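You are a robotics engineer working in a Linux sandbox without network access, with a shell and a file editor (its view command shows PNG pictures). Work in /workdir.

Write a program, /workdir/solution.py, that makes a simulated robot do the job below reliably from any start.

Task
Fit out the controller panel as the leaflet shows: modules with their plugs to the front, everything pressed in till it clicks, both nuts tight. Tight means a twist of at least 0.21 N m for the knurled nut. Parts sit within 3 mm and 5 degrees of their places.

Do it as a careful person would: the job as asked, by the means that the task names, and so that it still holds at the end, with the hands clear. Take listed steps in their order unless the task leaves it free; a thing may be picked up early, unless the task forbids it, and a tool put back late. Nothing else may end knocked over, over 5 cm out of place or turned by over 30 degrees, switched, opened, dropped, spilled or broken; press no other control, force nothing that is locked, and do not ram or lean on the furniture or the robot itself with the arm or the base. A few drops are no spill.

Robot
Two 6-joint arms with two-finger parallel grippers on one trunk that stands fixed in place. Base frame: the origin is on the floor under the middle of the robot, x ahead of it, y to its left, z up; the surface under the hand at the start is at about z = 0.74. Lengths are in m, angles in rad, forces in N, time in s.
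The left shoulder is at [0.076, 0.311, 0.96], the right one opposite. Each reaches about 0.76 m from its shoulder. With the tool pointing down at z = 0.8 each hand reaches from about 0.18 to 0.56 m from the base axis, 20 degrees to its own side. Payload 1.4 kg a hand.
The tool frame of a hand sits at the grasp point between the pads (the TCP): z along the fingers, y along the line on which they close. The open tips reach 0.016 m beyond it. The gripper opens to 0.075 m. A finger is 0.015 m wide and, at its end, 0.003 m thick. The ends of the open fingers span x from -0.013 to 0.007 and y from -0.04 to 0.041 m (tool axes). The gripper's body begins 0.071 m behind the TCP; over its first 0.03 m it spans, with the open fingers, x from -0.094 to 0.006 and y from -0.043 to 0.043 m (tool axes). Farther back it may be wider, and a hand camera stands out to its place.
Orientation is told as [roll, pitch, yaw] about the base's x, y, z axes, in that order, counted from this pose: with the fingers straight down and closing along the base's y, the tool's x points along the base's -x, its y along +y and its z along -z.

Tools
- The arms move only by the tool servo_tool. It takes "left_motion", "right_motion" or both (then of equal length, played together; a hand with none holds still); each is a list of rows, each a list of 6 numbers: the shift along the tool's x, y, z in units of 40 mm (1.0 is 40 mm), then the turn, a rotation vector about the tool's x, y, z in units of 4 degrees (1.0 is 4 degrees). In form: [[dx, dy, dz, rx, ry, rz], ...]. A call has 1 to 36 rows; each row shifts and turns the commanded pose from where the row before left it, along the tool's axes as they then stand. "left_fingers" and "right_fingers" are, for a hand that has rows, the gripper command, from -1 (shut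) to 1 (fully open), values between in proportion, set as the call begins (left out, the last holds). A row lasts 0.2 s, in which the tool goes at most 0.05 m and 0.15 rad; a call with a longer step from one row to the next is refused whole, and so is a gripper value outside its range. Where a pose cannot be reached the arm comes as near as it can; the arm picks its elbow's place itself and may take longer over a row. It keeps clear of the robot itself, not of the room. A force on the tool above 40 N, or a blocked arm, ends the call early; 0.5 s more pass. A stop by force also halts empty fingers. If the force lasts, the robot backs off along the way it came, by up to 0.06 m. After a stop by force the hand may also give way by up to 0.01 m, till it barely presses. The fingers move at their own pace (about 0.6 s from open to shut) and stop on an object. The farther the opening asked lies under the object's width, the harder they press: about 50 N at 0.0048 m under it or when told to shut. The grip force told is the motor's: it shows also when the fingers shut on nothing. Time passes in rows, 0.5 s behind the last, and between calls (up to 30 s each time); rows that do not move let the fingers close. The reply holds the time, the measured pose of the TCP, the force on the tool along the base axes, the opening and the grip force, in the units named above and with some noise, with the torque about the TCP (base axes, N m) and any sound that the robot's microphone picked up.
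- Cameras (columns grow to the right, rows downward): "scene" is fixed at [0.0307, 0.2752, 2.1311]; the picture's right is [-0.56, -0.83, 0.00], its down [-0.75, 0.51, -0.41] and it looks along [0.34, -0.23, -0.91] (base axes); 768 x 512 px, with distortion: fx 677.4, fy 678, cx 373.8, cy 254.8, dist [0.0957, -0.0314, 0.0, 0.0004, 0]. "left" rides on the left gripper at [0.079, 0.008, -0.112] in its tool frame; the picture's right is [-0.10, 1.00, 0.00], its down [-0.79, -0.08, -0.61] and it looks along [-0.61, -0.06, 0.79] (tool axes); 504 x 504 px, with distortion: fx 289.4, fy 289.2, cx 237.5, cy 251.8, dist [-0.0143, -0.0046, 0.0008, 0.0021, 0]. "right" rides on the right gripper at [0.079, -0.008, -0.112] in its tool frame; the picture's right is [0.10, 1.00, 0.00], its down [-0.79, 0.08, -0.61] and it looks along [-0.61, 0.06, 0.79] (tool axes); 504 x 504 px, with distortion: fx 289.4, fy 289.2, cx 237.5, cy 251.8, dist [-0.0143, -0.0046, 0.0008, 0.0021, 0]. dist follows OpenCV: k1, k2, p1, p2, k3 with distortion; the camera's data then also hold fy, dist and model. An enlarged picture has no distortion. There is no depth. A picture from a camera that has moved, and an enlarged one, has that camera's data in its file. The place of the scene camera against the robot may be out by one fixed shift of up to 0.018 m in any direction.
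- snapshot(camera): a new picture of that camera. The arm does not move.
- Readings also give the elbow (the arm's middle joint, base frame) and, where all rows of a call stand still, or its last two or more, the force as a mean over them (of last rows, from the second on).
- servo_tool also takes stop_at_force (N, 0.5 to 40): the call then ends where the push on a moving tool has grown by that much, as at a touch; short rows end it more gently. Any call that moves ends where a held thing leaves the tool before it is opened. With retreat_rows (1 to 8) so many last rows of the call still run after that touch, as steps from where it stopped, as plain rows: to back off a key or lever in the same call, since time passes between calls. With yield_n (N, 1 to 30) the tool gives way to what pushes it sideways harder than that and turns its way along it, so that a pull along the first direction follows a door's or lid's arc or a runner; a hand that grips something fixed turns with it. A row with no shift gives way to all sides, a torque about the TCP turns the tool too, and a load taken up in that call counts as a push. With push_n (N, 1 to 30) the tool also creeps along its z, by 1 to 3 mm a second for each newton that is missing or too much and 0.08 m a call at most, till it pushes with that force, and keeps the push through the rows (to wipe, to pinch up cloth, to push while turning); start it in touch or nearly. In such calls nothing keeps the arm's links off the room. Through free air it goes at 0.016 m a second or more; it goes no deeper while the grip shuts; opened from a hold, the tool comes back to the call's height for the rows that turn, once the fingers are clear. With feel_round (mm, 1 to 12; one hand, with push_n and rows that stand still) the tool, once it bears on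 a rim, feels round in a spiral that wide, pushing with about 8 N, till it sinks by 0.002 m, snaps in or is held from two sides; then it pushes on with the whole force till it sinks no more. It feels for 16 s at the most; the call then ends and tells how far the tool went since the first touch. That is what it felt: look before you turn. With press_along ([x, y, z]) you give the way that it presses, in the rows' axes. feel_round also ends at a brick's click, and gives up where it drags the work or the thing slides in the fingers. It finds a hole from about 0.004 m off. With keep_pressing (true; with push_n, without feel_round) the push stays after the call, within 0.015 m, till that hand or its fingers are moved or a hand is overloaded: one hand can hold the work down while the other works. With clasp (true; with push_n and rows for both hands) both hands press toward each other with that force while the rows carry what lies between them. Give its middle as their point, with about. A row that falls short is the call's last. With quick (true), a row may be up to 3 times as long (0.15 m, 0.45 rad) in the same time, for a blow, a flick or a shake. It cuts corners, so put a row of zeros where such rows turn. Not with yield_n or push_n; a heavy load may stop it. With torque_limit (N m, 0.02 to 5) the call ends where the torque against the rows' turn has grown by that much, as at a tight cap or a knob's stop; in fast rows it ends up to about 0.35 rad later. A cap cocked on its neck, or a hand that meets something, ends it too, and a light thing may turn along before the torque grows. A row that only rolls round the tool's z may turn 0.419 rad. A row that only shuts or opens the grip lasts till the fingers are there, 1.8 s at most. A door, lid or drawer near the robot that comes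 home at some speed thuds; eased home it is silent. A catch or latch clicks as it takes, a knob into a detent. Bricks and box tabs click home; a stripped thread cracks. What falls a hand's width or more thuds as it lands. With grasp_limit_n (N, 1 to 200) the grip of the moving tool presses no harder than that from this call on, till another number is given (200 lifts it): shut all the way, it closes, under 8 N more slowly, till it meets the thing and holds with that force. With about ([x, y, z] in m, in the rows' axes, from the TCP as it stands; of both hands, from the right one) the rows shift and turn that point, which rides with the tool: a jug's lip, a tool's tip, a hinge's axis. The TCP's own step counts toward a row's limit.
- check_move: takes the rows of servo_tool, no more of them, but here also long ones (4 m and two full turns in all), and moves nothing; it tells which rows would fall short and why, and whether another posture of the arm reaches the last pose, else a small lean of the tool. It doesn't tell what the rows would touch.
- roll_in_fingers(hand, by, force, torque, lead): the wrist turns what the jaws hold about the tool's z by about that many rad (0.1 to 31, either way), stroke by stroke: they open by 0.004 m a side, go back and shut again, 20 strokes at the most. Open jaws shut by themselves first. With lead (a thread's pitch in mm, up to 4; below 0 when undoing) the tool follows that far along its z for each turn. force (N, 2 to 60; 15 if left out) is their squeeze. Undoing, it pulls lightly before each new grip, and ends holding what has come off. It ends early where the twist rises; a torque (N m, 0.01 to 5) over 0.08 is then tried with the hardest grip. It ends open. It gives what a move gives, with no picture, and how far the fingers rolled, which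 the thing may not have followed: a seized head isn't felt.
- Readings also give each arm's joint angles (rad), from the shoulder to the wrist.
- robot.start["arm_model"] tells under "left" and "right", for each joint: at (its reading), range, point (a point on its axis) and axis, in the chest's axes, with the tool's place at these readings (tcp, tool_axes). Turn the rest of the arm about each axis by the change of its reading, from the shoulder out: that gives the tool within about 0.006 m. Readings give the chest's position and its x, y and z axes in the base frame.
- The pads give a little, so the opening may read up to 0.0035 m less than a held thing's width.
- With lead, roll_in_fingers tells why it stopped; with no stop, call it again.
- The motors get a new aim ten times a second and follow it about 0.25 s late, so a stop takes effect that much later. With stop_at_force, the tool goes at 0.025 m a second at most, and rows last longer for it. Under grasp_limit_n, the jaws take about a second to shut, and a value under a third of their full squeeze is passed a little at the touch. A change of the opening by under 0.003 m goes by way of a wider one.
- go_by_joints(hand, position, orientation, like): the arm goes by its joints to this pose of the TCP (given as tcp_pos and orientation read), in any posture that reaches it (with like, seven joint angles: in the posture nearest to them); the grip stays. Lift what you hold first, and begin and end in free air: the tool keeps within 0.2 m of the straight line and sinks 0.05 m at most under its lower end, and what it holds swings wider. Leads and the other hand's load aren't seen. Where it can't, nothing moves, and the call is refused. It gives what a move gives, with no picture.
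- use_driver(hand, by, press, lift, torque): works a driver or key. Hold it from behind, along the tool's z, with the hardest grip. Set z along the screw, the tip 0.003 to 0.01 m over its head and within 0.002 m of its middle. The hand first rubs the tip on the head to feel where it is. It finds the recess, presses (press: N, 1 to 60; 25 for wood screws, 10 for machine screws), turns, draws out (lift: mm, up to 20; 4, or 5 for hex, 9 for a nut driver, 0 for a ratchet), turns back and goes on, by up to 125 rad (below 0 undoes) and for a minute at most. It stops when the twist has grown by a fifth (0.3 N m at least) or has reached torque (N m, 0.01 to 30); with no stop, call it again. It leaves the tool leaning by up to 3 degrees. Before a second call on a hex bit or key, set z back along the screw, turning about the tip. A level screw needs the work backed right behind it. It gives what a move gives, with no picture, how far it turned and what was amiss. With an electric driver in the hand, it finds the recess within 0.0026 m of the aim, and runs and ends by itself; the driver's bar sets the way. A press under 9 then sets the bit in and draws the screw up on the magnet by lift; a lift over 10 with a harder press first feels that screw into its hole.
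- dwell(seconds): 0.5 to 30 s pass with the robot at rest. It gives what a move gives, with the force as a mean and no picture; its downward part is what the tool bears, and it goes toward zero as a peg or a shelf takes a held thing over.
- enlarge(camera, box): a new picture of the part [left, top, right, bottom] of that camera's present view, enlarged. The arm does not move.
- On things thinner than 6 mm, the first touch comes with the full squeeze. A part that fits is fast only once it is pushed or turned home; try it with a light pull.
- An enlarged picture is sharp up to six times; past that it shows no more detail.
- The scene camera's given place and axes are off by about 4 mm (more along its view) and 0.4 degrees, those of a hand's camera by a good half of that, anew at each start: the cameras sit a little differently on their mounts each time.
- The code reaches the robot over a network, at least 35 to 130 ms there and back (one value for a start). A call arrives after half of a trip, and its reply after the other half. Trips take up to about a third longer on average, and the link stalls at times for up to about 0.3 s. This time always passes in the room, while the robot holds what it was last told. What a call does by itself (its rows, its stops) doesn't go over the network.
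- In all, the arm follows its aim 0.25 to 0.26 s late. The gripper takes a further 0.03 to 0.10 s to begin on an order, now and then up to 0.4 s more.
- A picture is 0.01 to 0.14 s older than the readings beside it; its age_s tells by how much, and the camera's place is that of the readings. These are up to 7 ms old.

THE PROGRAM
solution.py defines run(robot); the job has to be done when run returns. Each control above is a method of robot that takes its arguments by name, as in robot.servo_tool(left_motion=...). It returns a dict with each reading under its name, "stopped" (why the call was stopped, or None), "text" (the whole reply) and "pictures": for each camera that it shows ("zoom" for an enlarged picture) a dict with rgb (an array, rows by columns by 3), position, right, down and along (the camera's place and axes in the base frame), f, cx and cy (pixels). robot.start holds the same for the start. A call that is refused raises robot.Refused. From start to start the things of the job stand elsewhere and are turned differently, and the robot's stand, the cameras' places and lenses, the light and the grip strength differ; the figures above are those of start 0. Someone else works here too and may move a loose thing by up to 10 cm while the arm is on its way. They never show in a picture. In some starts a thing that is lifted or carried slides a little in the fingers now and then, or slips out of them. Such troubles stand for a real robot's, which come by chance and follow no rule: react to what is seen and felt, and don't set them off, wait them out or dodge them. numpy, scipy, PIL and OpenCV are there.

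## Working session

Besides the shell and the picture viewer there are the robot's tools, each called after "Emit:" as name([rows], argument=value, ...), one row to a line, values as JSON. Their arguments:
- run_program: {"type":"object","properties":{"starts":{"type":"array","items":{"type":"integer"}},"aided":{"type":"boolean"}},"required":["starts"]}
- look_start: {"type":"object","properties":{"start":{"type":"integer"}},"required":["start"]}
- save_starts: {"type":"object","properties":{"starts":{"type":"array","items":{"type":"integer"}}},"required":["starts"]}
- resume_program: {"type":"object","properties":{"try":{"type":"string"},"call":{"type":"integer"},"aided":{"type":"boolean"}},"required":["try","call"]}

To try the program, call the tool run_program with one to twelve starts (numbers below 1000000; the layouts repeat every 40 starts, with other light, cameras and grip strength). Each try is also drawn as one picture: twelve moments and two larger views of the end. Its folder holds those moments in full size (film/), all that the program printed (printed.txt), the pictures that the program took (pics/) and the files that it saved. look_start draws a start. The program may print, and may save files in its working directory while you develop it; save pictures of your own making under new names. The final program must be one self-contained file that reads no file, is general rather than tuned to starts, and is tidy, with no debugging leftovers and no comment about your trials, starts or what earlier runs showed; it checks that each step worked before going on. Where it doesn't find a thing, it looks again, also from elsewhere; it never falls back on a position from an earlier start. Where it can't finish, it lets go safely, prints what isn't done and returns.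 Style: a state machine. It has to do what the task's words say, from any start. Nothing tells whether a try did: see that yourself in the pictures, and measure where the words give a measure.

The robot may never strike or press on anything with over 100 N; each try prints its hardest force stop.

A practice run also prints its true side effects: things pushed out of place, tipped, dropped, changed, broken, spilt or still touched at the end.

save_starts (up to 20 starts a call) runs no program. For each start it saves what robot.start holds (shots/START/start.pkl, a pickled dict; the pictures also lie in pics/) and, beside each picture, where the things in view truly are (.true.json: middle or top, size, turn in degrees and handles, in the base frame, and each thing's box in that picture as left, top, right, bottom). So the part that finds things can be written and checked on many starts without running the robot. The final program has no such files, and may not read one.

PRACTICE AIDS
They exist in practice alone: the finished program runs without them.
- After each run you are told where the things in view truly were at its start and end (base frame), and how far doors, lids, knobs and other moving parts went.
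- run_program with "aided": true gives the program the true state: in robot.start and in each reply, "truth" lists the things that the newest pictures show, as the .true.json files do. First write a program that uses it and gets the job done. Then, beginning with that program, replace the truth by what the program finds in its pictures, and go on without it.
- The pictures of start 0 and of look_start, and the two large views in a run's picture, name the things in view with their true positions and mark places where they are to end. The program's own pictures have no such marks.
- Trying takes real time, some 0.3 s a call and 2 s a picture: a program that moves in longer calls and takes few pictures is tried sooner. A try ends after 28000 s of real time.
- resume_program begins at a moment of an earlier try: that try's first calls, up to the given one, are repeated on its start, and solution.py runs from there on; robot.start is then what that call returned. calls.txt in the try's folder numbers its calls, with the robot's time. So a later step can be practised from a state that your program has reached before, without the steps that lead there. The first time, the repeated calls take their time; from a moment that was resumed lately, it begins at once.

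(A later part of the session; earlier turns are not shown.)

```bash
cd /workdir; cat src/d_arm.py | sed -n 95,286p
```

```text
        self.chain = Chain(start["arm_model"][side], frame(start["chest position"]))
        self.q = self.chain.zero
        self.sense = np.zeros(6)
        self.sounds = []
        self.popped = False
        self.take(start)
        self.aim = self.q.copy()
        self.adrift, self.rows = False, 0
        # For each joint: how far it rests from its aim, and how far it trails that aim when it moves.
        self.lag = np.c_[np.zeros(6), [5, 14, 10, 9, 7, 6]] * 1e-3
        self.lag_doubt = np.array([np.diag([8e-3, 0.4 * width]) ** 2 for width in self.lag[:, 1]])
        # The errors of the readings: each joint's offset, play and sag, then a shift of the whole arm.
        self.errors = np.zeros(21)
        self.doubt = np.diag(np.r_[[20, 25, 25, 50, 50, 50], [4, 1.5, 1.5, 2, 3, 3], [0, 15, 15, 30, 20, 0],
                                   [12, 12, 4]] * 1e-3) ** 2

    def take(self, reply):
        """Notes the readings of a reply."""
        self.reply = reply
        self.stop = reply.get("stopped") or ("out of reach" if "out of reach" in reply.get("text", "") else "")
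        self.stop = self.stop or ("the elbow has snapped through" if self.overstretched else "")
        self.sounds.append(str(reply.get("heard")))
        self.popped |= "pop" in self.sounds[-1]
        turned = Rotation.from_euler("xyz", self.reading("orientation")).as_matrix()
        q = self.chain.inverse(frame(self.reading("tcp_pos"), turned @ TOOL_DOWN))
        self.sense = np.clip(self.sense + (q - self.q) / 2.5e-3, -1, 1)
        self.q = q

    def reading(self, name):
        return np.array(self.reply[f"{self.side}_{name}"], float)

    def heard(self, sound):
        return any(sound in sounds for sounds in self.sounds)

    @property
    def opening(self):
        return float(self.reading("opening")) / MM

    @property
    def overstretched(self):
        return self.reading("joint angles")[JOINTS[2]] < self.chain.straight

    def offsets(self, q, sense):
        offset, play, sag = self.errors[:18].reshape(3, 6)
        return offset + play * sense + sag * self.chain.levers(q)

    def pose_at(self, q, sense):
        return frame(self.errors[18:]) @ self.chain.pose(q + self.offsets(q, sense))

    @property
    def pose(self):
        """Where the tool truly is."""
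        return self.pose_at(self.q, self.sense)

    def postures(self, goals, least_bend=0.0):
        """The joints' true angles with the tool at the goals."""
        return self.chain.inverse(frame(-self.errors[18:]) @ goals, least_bend)

    def solve(self, goals, sense=0.0):
        """The readings at which the tool would truly be at the goals, or as near as the joints allow."""
        true = self.postures(goals, max(0.05, 0.2 + self.offsets(self.q, 0.0)[2]))
        q = true - self.offsets(true - self.offsets(true, sense), sense)
        return np.clip(q, self.chain.low + 0.02, self.chain.high - 0.02)

    def slack(self, goals):
        """How easily the tool gets to the goals; below 0 where it doesn't."""
        return self.chain.slack(self.postures(goals))

    def sensitivity(self, point):
        """How the errors move what the hand carries at this point."""
        jacobian = self.chain.jacobian(self.q + self.offsets(self.q, self.sense), point - self.errors[18:])
        return np.hstack([jacobian, jacobian * self.sense, jacobian * self.chain.levers(self.q), np.eye(6, 3)])

    def doubt_at(self, point):
        slopes = self.sensitivity(point)
        return slopes @ self.doubt @ slopes.T

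    def correct(self, thing, fit, point):
        """Shares the gap between where a thing was expected and where it was seen between arm and thing."""
        seen = inv(self.pose) @ fit.pose
        own = apply(inv(thing.pose), point)
        slopes = self.sensitivity(point)
        before = slopes @ self.doubt @ slopes.T + thing.doubt
        gain = self.doubt @ slopes.T @ np.linalg.inv(before)
        left = thing.doubt @ np.linalg.inv(before)
        miss = gap_at(thing.pose, fit.pose, point)
        thing.pose = nudged(thing.pose, left @ miss, point) if thing.loose else thing.pose
        for _ in range(3):
            now = self.pose @ seen
            self.errors -= gain @ np.r_[apply(now, own) - apply(thing.pose, own), gap(thing.pose, now)[3:]]
        self.doubt = self.doubt - gain @ (before - fit.doubt) @ gain.T
        if thing.loose:
            thing.pose = self.pose @ seen
            thing.doubt = thing.doubt - left @ (before - fit.doubt) @ left.T

    def bend(self, q, force, point, torque=(0, 0, 0)):
        """How far the aim must lie beyond a posture for the tool to push with this force at a point."""
        return self.chain.jacobian(q, point).T @ np.r_[force, torque] / STIFFNESS

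    def aims_for(self, postures):
        """Aims that lead the joints through the postures, each ahead by its joint's friction."""
        rest, width = self.lag.T
        lead = np.clip((self.aim - self.q - rest) / width, -1, 1)
        aims, last = [], self.q
        for q in postures:
            lead = np.clip(lead + (q - last) / 3e-3, -1, 1)
            aims.append(q + rest + width * lead)
            last = q
        return np.array(aims)

    def send(self, aims, opening=None, still=0, **options):
        """Plays the aims, one a row, in as few calls as may be."""
        aims = np.array(aims).reshape(-1, 6)
        aims[:, 2] = np.maximum(aims[:, 2], self.chain.straight + 0.14)
        rows, at = [], self.chain.pose(self.aim)
        for goal in self.chain.pose(aims):
            step = gap(at, goal)
            pieces = 1 + int(max(np.linalg.norm(step[:3]) / 0.048, np.linalg.norm(step[3:]) / 0.145))
            for piece in [between(at, goal, (i + 1) / pieces) for i in range(pieces)]:
                local = inv(at) @ piece
                rows.append(np.r_[local[:3, 3] / 0.04, turn_of(local[:3, :3]) / (4 * DEG)].tolist())
                at = piece
        rows += [[0.0] * 6] * still
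        if opening is not None:
            options[f"{self.side}_fingers"] = float(np.clip(2 * opening / FULL_OPENING - 1, -1, 1))
        before = self.q
        for first in range(0, len(rows), 36):
            self.take(self.robot.servo_tool(**{f"{self.side}_motion": rows[first:first + 36]}, **options))
            if self.stop:
                break
        self.aim = self.q.copy() if self.stop else aims[-1]
        self.adrift |= bool(self.stop)
        self.rows += len(rows)
        travel = np.abs(self.q - before).sum()
        self.doubt[:6, :6] += np.diag([1, 1, 1, 2, 2, 2]) ** 2 * (0.6e-3 ** 2 + 2e-3 ** 2 * travel)
        self.doubt[18:, 18:] += np.eye(3) * (0.1e-3 ** 2 + 0.6e-3 ** 2 * travel)
        self.lag_doubt[:, 0, 0] += 0.5e-3 ** 2 + 4e-3 ** 2 * travel

    def glide(self, poses, speed=1.0, opening=None, still=0):
        """Moves through free air along the poses, easing in and out, and learns how the joints trail."""
        poses = [self.pose] + list(poses)
        fine = [self.pose]
        for a, b in zip(poses, poses[1:]):
            step = gap(a, b)
            pieces = 1 + int(max(np.linalg.norm(step[:3]) / 0.02, np.linalg.norm(step[3:]) / 0.1))
            fine += [between(a, b, (i + 1) / pieces) for i in range(pieces)]
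        path = self.solve(np.array(fine), self.sense)
        heading = np.clip(self.sense + (path[-1] - path[max(-3, -len(path))]) / 2.5e-3, -1, 1)
        path += np.linspace(0, self.offsets(self.q, self.sense) - self.offsets(self.q, heading), len(path))
        steps = np.array([gap(a, b) for a, b in zip(fine, fine[1:])])
        effort = np.max([np.linalg.norm(steps[:, :3], axis=1) / 0.04, np.linalg.norm(steps[:, 3:], axis=1) / 0.12,
                         np.abs(np.diff(path, axis=0)).max(1) / 0.13], axis=0)
        marks = np.r_[0, np.cumsum(effort + 1e-9)]
        count = int(np.ceil(marks[-1] / speed + 2 * min(1.0, 4 * marks[-1]) + 0.5))
        pace = np.minimum(np.minimum(np.arange(count) + 0.7, count - 0.6 - np.arange(count)), 2.0)
        at = np.cumsum(pace) / pace.sum() * marks[-1]
        postures = np.transpose([np.interp(at, marks, joint) for joint in path.T])
        tail = postures[-1] - np.vstack([self.q, postures])[max(-4, -count - 1)]
        self.send(self.aims_for(postures), opening, still)
        due = self.aim - self.lag[:, 0]
        behind = np.linalg.norm(gap(self.chain.pose(self.q), self.chain.pose(due)).reshape(2, 3), axis=1)
        if self.adrift:
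            self.anchor()
        elif np.abs(due - self.q).max() > 0.07 and (behind > (15 * MM, 3.5 * DEG)).any():
            self.adrift = True
            raise Blocked("the arm was held up")
        else:
            self.learn_lag(tail)

    def anchor(self):
        """After a stop or many rows the robot's aim is a little off: sets it to a known one again."""
        pose = self.chain.pose(self.aim)
        orientation = Rotation.from_matrix(pose[:3, :3] @ TOOL_DOWN).as_euler("xyz")
        with contextlib.suppress(self.robot.Refused):
            self.take(self.robot.go_by_joints(hand=self.side, position=pose[:3, 3].tolist(),
                                              orientation=orientation.tolist(),
                                              like=np.insert(self.aim, 2, 0).tolist()))
            self.adrift, self.rows = bool(self.stop), 0

    def fold_back(self):
        """Bends an overstretched elbow the right way again."""
        self.aim = self.q + (0, -0.45, 0.6, -0.15, 0, 0)
        self.anchor()

    def learn_lag(self, tail):
        for joint in np.flatnonzero(np.abs(tail) > 6e-3):
            row = np.array([1.0, np.sign(tail[joint])])
            doubt = self.lag_doubt[joint]
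            gain = doubt @ row / (row @ doubt @ row + 2.5e-3 ** 2)
            self.lag[joint] += gain * np.clip(self.aim[joint] - self.q[joint] - row @ self.lag[joint], -0.02, 0.02)
            self.lag[joint, 1] = max(self.lag[joint, 1], 2e-3)
            self.lag_doubt[joint] = doubt - np.outer(gain, row @ doubt)
```

```bash
cd /workdir; cat tp.py seq.py t14.py | head -80; awk -F'[][ ]' '$2>=200 && $2<=262' runs/019_start17/log.txt | cut -c1-210 | head -60
```

```text
"""tp.py RUN call [x0 x1 y0 y1] ... : the scene camera's mosaic (top view) from the last scene view at or before that call"""
from ov import *
import re
def mosaic(run,call,box=(.3,.85,-.5,.5),pixel=.7e-3):
    R=rec(run)['rec']
    first=max(i for i,(n,k,r) in enumerate(R[:call]) if n=='snapshot' and k['camera']=='scene')
    pics=[Picture(shot(run,first+1))]; i=first+1
    while i<len(R) and R[i][0]=='enlarge' and R[i][1]['camera']=='scene': pics.append(Picture(shot(run,i+1))); i+=1
    xs=np.arange(box[1],box[0],-pixel); ys=np.arange(box[3],box[2],-pixel)
    P=np.dstack([*np.meshgrid(xs,ys,indexing='ij'),np.full((len(xs),len(ys)),TABLE_Z)]).astype(np.float32)
    im=np.zeros(P.shape,np.float32)
    for p in pics:
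        px=p.project(P); ins=p.inside(px,1); im[ins]=p.sample(px[ins])
    im=(255*(im[:,:,::-1]/255).clip(0,1)**.8).astype(np.uint8).copy(); cv2.putText(im,f'{run[4:]} c{first+1}',(5,20),0,.6,(255,255,255),2)
    return im
if __name__=='__main__':
    ims=[]; A=sys.argv[1:]; cols=2
    for a in A:
        if a[0]=='n': cols=int(a[1:]); continue
        run,call,*b=a.split(',')
        b=[float(v) for v in b]
        box=(b[0]-b[2],b[0]+b[2],b[1]-b[2],b[1]+b[2]) if b else (.3,.85,-.5,.5)
        ims.append(mosaic(run,int(call),box,(box[3]-box[2])/(400 if b else 1400)))
    mont(ims,min(cols,len(ims)),'/workdir/v/a.png',1)
import sys,re,glob
pat=sys.argv[1]; 
for run in sys.argv[2:]:
  for f in sorted(glob.glob(f'runs/{run}*/log.txt'),key=lambda f:int(re.search(r'start(\d+)',f)[1])):
    cur=None; out=[]
    def flush():
        if cur and re.search(pat,cur) and out: print(f.split('/')[1][4:],cur,':',' '.join(out))
    for l in open(f):
        m=re.match(r'\[(\d+) (\d+)s\] (.*)',l)
        if not m: continue
        c,t,x=m[1],m[2],m[3].strip(); x=re.sub(r'\s+',' ',x).replace('[ ','[')
        if x.startswith('=='):
            w=x.split(' ',2); st=w[1]; nm=w[2] if len(w)>2 else ''
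            if st=='choose': continue
            if nm!=cur: flush(); cur=nm; out=[]
            if st in('regrip','press','push','back_off','set_down','look_around','find','fitted','pick','hover','reach_nut','tighten'): out.append({'press':'\n    PRESS','push':'PUSH','pick':'\n   pick','hover':'hov'}.get(st,st)+(f'@{c}' if st in('regrip','press','push','pick','look_around','back_off','reach_nut') else ''))
            if st=='screw': out.append('s')
            if st=='land': out.append('.')
        elif 'heard: snap' in x: out.append('SNAP')
        elif x.startswith('TROUBLE'): out.append('!'+('blk' if 'blocked' in x else 'slip' if 'slipped' in x else 'left' if 'left the' in x else 'F40'))
        elif x.startswith('off seat'): out.append('off'+x[9:])
        elif re.match(r'(left|right) lean \d+ to',x): out.append('('+re.sub(r' tip.*skew \d+','',x).replace('left lean ','L').replace('right lean ','R').split(' cost')[0]+')')
        elif x.startswith('pressed'): out.append(x.split()[1]+x.split()[3]+'/'+x.split()[5]+'N')
        elif 'GIVING' in x: out.append('GIVEUP')
    flush()
from t13 import *
def bar_at(x,y,yaw,roll,z=None,pitch=0):
    T=frame((x*MM,y*MM,0),turn(UP*yaw*DEG)@turn([0,pitch*DEG,0])@turn([roll*DEG,0,0]))@shift(z=-4)
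    return raised(T,TABLE_Z+(z or 0)*MM-apply(T,bar_shape(PAINT['tin']).corners)[:,2].min())
for n,poses in ((10,[(697,-254,-83,-33),(695,-252,53,90),(680,-274,43,90),(710,-255,-83,0)]),(17,[(692,-277,-101,-29),(655,-330,41,0)]),(19,[(708,-222,-94,0)]),(4,[(773,-217,-97,0),(689,-257,81,0)]),(18,[(712,-250,-99,0)]),(12,[(670,-152,-111,0,0,5)]),(1,[(671,-246,-128,0,0,5)]),(0,[(667,-255,-88,0,10)])):
    j=job(n)
    for p in j.parts[:17]: j.part=p; j.fitted()
    bar=j.parts[17]
    for a in poses:
        bar.lies(bar_at(*a),doubt_of(2,2)); j.tries.clear(); o=f'{n} {a} z-axis {bar.pose[:3,2].round(1)}:'; t=time.time()
        for k in range(4):
            s=j.plan().__name__
            if s=='drag':
                g=j.tug; o+=f"\n     {'HOOK' if g.hooked else 'PUSH'} {g.hand.side[0]} lean{np.degrees(np.arccos(-g.tool[2,2])):.0f} roll{np.degrees(np.arcsin(g.tool[2,1])):.0f} at {(g.start(0)@np.r_[FINGER_TIP*MM,1]*1e3).round()[:3]} way{(g.way[:2]*1e3).round()} c{g.cost:.1f}"; j.tries['drag']+=1
                bar.pose=g.trail(g.spot,g.way)[-1] if g.hooked else frame((*(bar.middle+15*MM*unit(g.way))[:2],TABLE_Z))@yawed(yaw_of(bar.pose)); continue
            o+='\n     '+desc(j.move,bar); break
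        print(o,f'{time.time()-t:.0f}s',flush=True)
[202 333s] == plan teal relay
[202 333s]     teal relay right lean 45 from -72 to 90 tip [0. 4. 9.] skew 0 seat dz 0 cost 10.6
[202 333s] == approach teal relay
[205 337s]    fit#71 teal relay 0.84/41 d [-0.2  0.2 -0.   0.1  0.   0. ] prior [1.8 1.5 1.7 0.5 0.9 0.4] post [0.3 0.3 1.2 0.5 0.8 0.4] 0.0s
[205 337s] == pick teal relay
[207 338s]    fit#72 teal relay 0.96/148 d [ 0.4 -0.2 -0.1 -0.1 -0.  -0. ] prior [0.9 0.7 1.4 0.5 0.9 0.4] post [0.2 0.1 0.5 0.4 0.8 0.2] 0.0s
[210 344s] == plan teal relay
[210 344s]     teal relay right lean 45 from -72 to 90 tip [0. 4. 9.] skew 0 seat dz 0 cost 11.6
[210 344s] == approach teal relay
[213 347s]    fit#73 teal relay 0.83/41 d [-0.   0.1 -0.1  0.  -0.   0. ] prior [1.8 1.4 1.7 0.5 0.9 0.4] post [0.3 0.3 1.2 0.5 0.8 0.4] 0.0s
[213 347s] == pick teal relay
[215 349s]    fit#74 teal relay 0.93/151 d [-0.1  0.1  0.1 -0.   0.1 -0. ] prior [0.7 0.6 1.3 0.5 0.8 0.4] post [0.2 0.1 0.5 0.4 0.7 0.2] 0.0s
[218 354s] == plan teal relay
[218 354s]     teal relay right lean 45 from -72 to 90 tip [0. 4. 9.] skew 0 seat dz 0 cost 12.6
[218 354s] == approach teal relay
[221 358s]    fit#75 teal relay 0.79/41 d [-0.4  0.7  0.2  0.1  0.1  0. ] prior [1.8 1.4 1.7 0.5 0.9 0.4] post [0.3 0.4 1.3 0.5 0.8 0.3] 0.1s
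[221 358s] == pick teal relay
[223 360s]    fit#76 teal relay 0.95/149 d [ 0.1 -0.6  0.6 -0.  -0.   0. ] prior [0.8 0.9 1.4 0.5 0.8 0.4] post [0.1 0.1 0.5 0.4 0.7 0.2] 0.0s
[226 365s] == plan teal relay
[226 365s]     teal relay right lean 45 from -72 to 90 tip [0. 4. 9.] skew 0 seat dz 0 cost 13.6
[226 365s] == approach teal relay
[229 369s]    fit#77 teal relay 0.82/41 d [ 0.   0.1 -0.1  0.  -0.   0. ] prior [1.8 1.4 1.6 0.5 0.9 0.4] post [0.3 0.3 1.2 0.5 0.8 0.3] 0.0s
[229 369s] == pick teal relay
[231 370s]    fit#78 teal relay 0.93/150 d [ 0.5 -0.1 -0.4 -0.1  0.  -0.1] prior [0.8 0.6 1.3 0.5 0.8 0.4] post [0.1 0.1 0.5 0.4 0.7 0.2] 0.0s
[234 376s] == plan teal relay
[234 376s]     teal relay right lean 45 from -72 to 90 tip [0. 4. 9.] skew 0 seat dz 0 cost 14.6
[234 376s] == approach teal relay
[237 380s]    fit#79 teal relay 0.83/41 d [-0.6  0.1 -0.1  0.   0.1  0. ] prior [1.8 1.4 1.6 0.5 0.9 0.4] post [0.3 0.3 1.3 0.5 0.8 0.3] 0.0s
[237 380s] == pick teal relay
[239 381s]    fit#80 teal relay 0.94/149 d [ 0.2  0.1 -0.1 -0.  -0.  -0. ] prior [0.7 0.6 1.4 0.5 0.8 0.4] post [0.1 0.1 0.5 0.4 0.7 0.2] 0.0s
[242 387s] == plan teal relay
[242 387s]     teal relay right lean 45 from -72 to 90 tip [0. 4. 9.] skew 0 seat dz 0 cost 15.6
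[242 387s] == approach teal relay
[246 391s]    fit#81 teal relay 0.77/41 d [-0.   0.1  0.   0.  -0.   0. ] prior [1.7 1.4 1.6 0.5 0.8 0.4] post [0.3 0.3 1.2 0.4 0.8 0.3] 0.1s
[246 391s] == pick teal relay
[248 393s]    fit#82 teal relay 0.94/149 d [ 0.  -0.1 -0.  -0.1 -0.   0.1] prior [0.7 0.6 1.3 0.5 0.8 0.3] post [0.1 0.1 0.5 0.4 0.7 0.2] 0.0s
[251 398s] == finish teal relay
[251 398s] !!!! GIVING UP on teal relay
[253 402s] == choose teal relay
[253 402s] == plan orange relay
[253 402s]     orange relay right lean 35 from 24 to -0 tip [ 0.  0. 20.] skew 0 seat dz 0 cost 0.6
[253 402s] == approach orange relay
[256 409s]    fit#83 orange relay 0.77/50 d [ 4.   2.   3.4  0.4 -0.7 -0.5] prior [5.6 5.6 3.8 1.2 1.1 2.5] post [1.  0.7 0.8 0.8 0.8 1.2] 0.1s
[256 409s] == pick orange relay
[258 411s]    fit#84 orange relay 0.96/159 d [ 1.5  0.3 -0.5  0.4 -1.2  0.3] prior [3.4 3.5 1.2 0.9 0.9 1.5] post [0.3 0.2 0.2 0.3 0.4 0.4] 0.0s
[261 416s]     DROP orange relay pick [ 432.1 -102.4  776.3   -0.1   -0.3   23.7]
```

```bash
cd /workdir; grep -n "DROP\|GIVING" runs/019_start3/log.txt runs/019_start13/log.txt | cut -c1-170; grep -h "DROP" runs/019_start*/log.txt | grep -c module; grep -A30 "DROP grey module" runs/019_start3/log.txt | cut -c1-190 | head -40
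```

```text
runs/019_start3/log.txt:53:[37 65s]     DROP grey module hover [574.  260.3 861.8   1.5   2.4   7.8]
runs/019_start3/log.txt:178:[126 233s]     DROP white plug pick [471.8 298.6 758.8  -0.2   0.2  -0.3]
runs/019_start3/log.txt:211:[153 281s] !!!! GIVING UP on grey module
runs/019_start3/log.txt:219:[163 296s]     DROP white module pick [750.7 295.8 741.5   0.3   2.4   1.6]
runs/019_start3/log.txt:261:[189 329s]     DROP yellow module hover [645.1 264.2 860.9   1.4   2.5  -0.4]
runs/019_start3/log.txt:416:[317 533s]     DROP yellow plug hover [544.2 333.8 870.7  -1.1   1.7  -0.3]
runs/019_start3/log.txt:507:[400 542s] !!!! GIVING UP on yellow plug
runs/019_start13/log.txt:67:[52 85s]     DROP tin bar hover [ 648.3 -263.8  831.4   -5.1    2.4   56.3]
runs/019_start13/log.txt:144:[115 176s]     DROP brass nut set_down [ 494.9 -294.9  870.7   -4.6    7.9  -20.1]
runs/019_start13/log.txt:297:[261 501s]     DROP brass nut pick [ 390.  -336.6  775.6    0.2   -0.8   -4.9]
runs/019_start13/log.txt:685:[834 1482s] !!!! GIVING UP on brass nut
12
[37 65s]     DROP grey module hover [574.  260.3 861.8   1.5   2.4   7.8]
[38 66s]    >> servo_tool None heard: thud
[39 68s]     TROUBLE the part slipped out of the fingers
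[39 68s] == recover grey module
[41 70s] == choose grey module
[41 70s] == find grey module
[49 74s]    search white module 0.97
[49 74s]    search grey module 0.60
[49 74s]    search yellow module 0.84
[49 74s]    search white plug 0.77
[49 74s]    search grey plug 0.91
[49 74s]    search yellow plug 0.97
[49 74s]     grey module [ 536.  232.  754.   39. -104. -103.]
[49 74s] == tour grey module
[49 74s]     grey module [ 536.  232.  754.   39. -104. -103.]
[49 74s] == choose grey module
[49 74s] == plan grey module
[49 74s]     grey module left lean 50 from -49 to 60 tip [ 0. -6. 27.] skew 0 stand [360.   0. 740.   0.   0. -30.] cost 6.0
[49 74s] == approach grey module
[52 86s]    fit#11 grey module 0.40/90 d [ -1.9 -17.    6.9  -1.1  -0.3  -0.5] prior [6.  6.1 4.4 1.1 1.3 2.3] post [0.8 1.1 0.6 0.7 0.7 0.9] 0.2s
[52 86s] == look_around grey module
[54 90s]    fit#12 panel 0.89/312 d [-1.8 -1.7  1.1 -0.1  0.1 -0.1] prior [8.7 7.4 6.7 0.9 1.1 1. ] post [0.4 0.4 0.5 0.2 0.2 0.1] 0.0s
[54 90s]    search grey module 0.48
[54 90s]     grey module None
[54 90s] == find grey module
[62 94s]    search white module 0.97
[62 94s]    search grey module 0.32
[62 94s]    search yellow module 0.84
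[62 94s]    search white plug 0.77
[62 94s]    search grey plug 0.91
[62 94s]    search yellow plug 0.97
```

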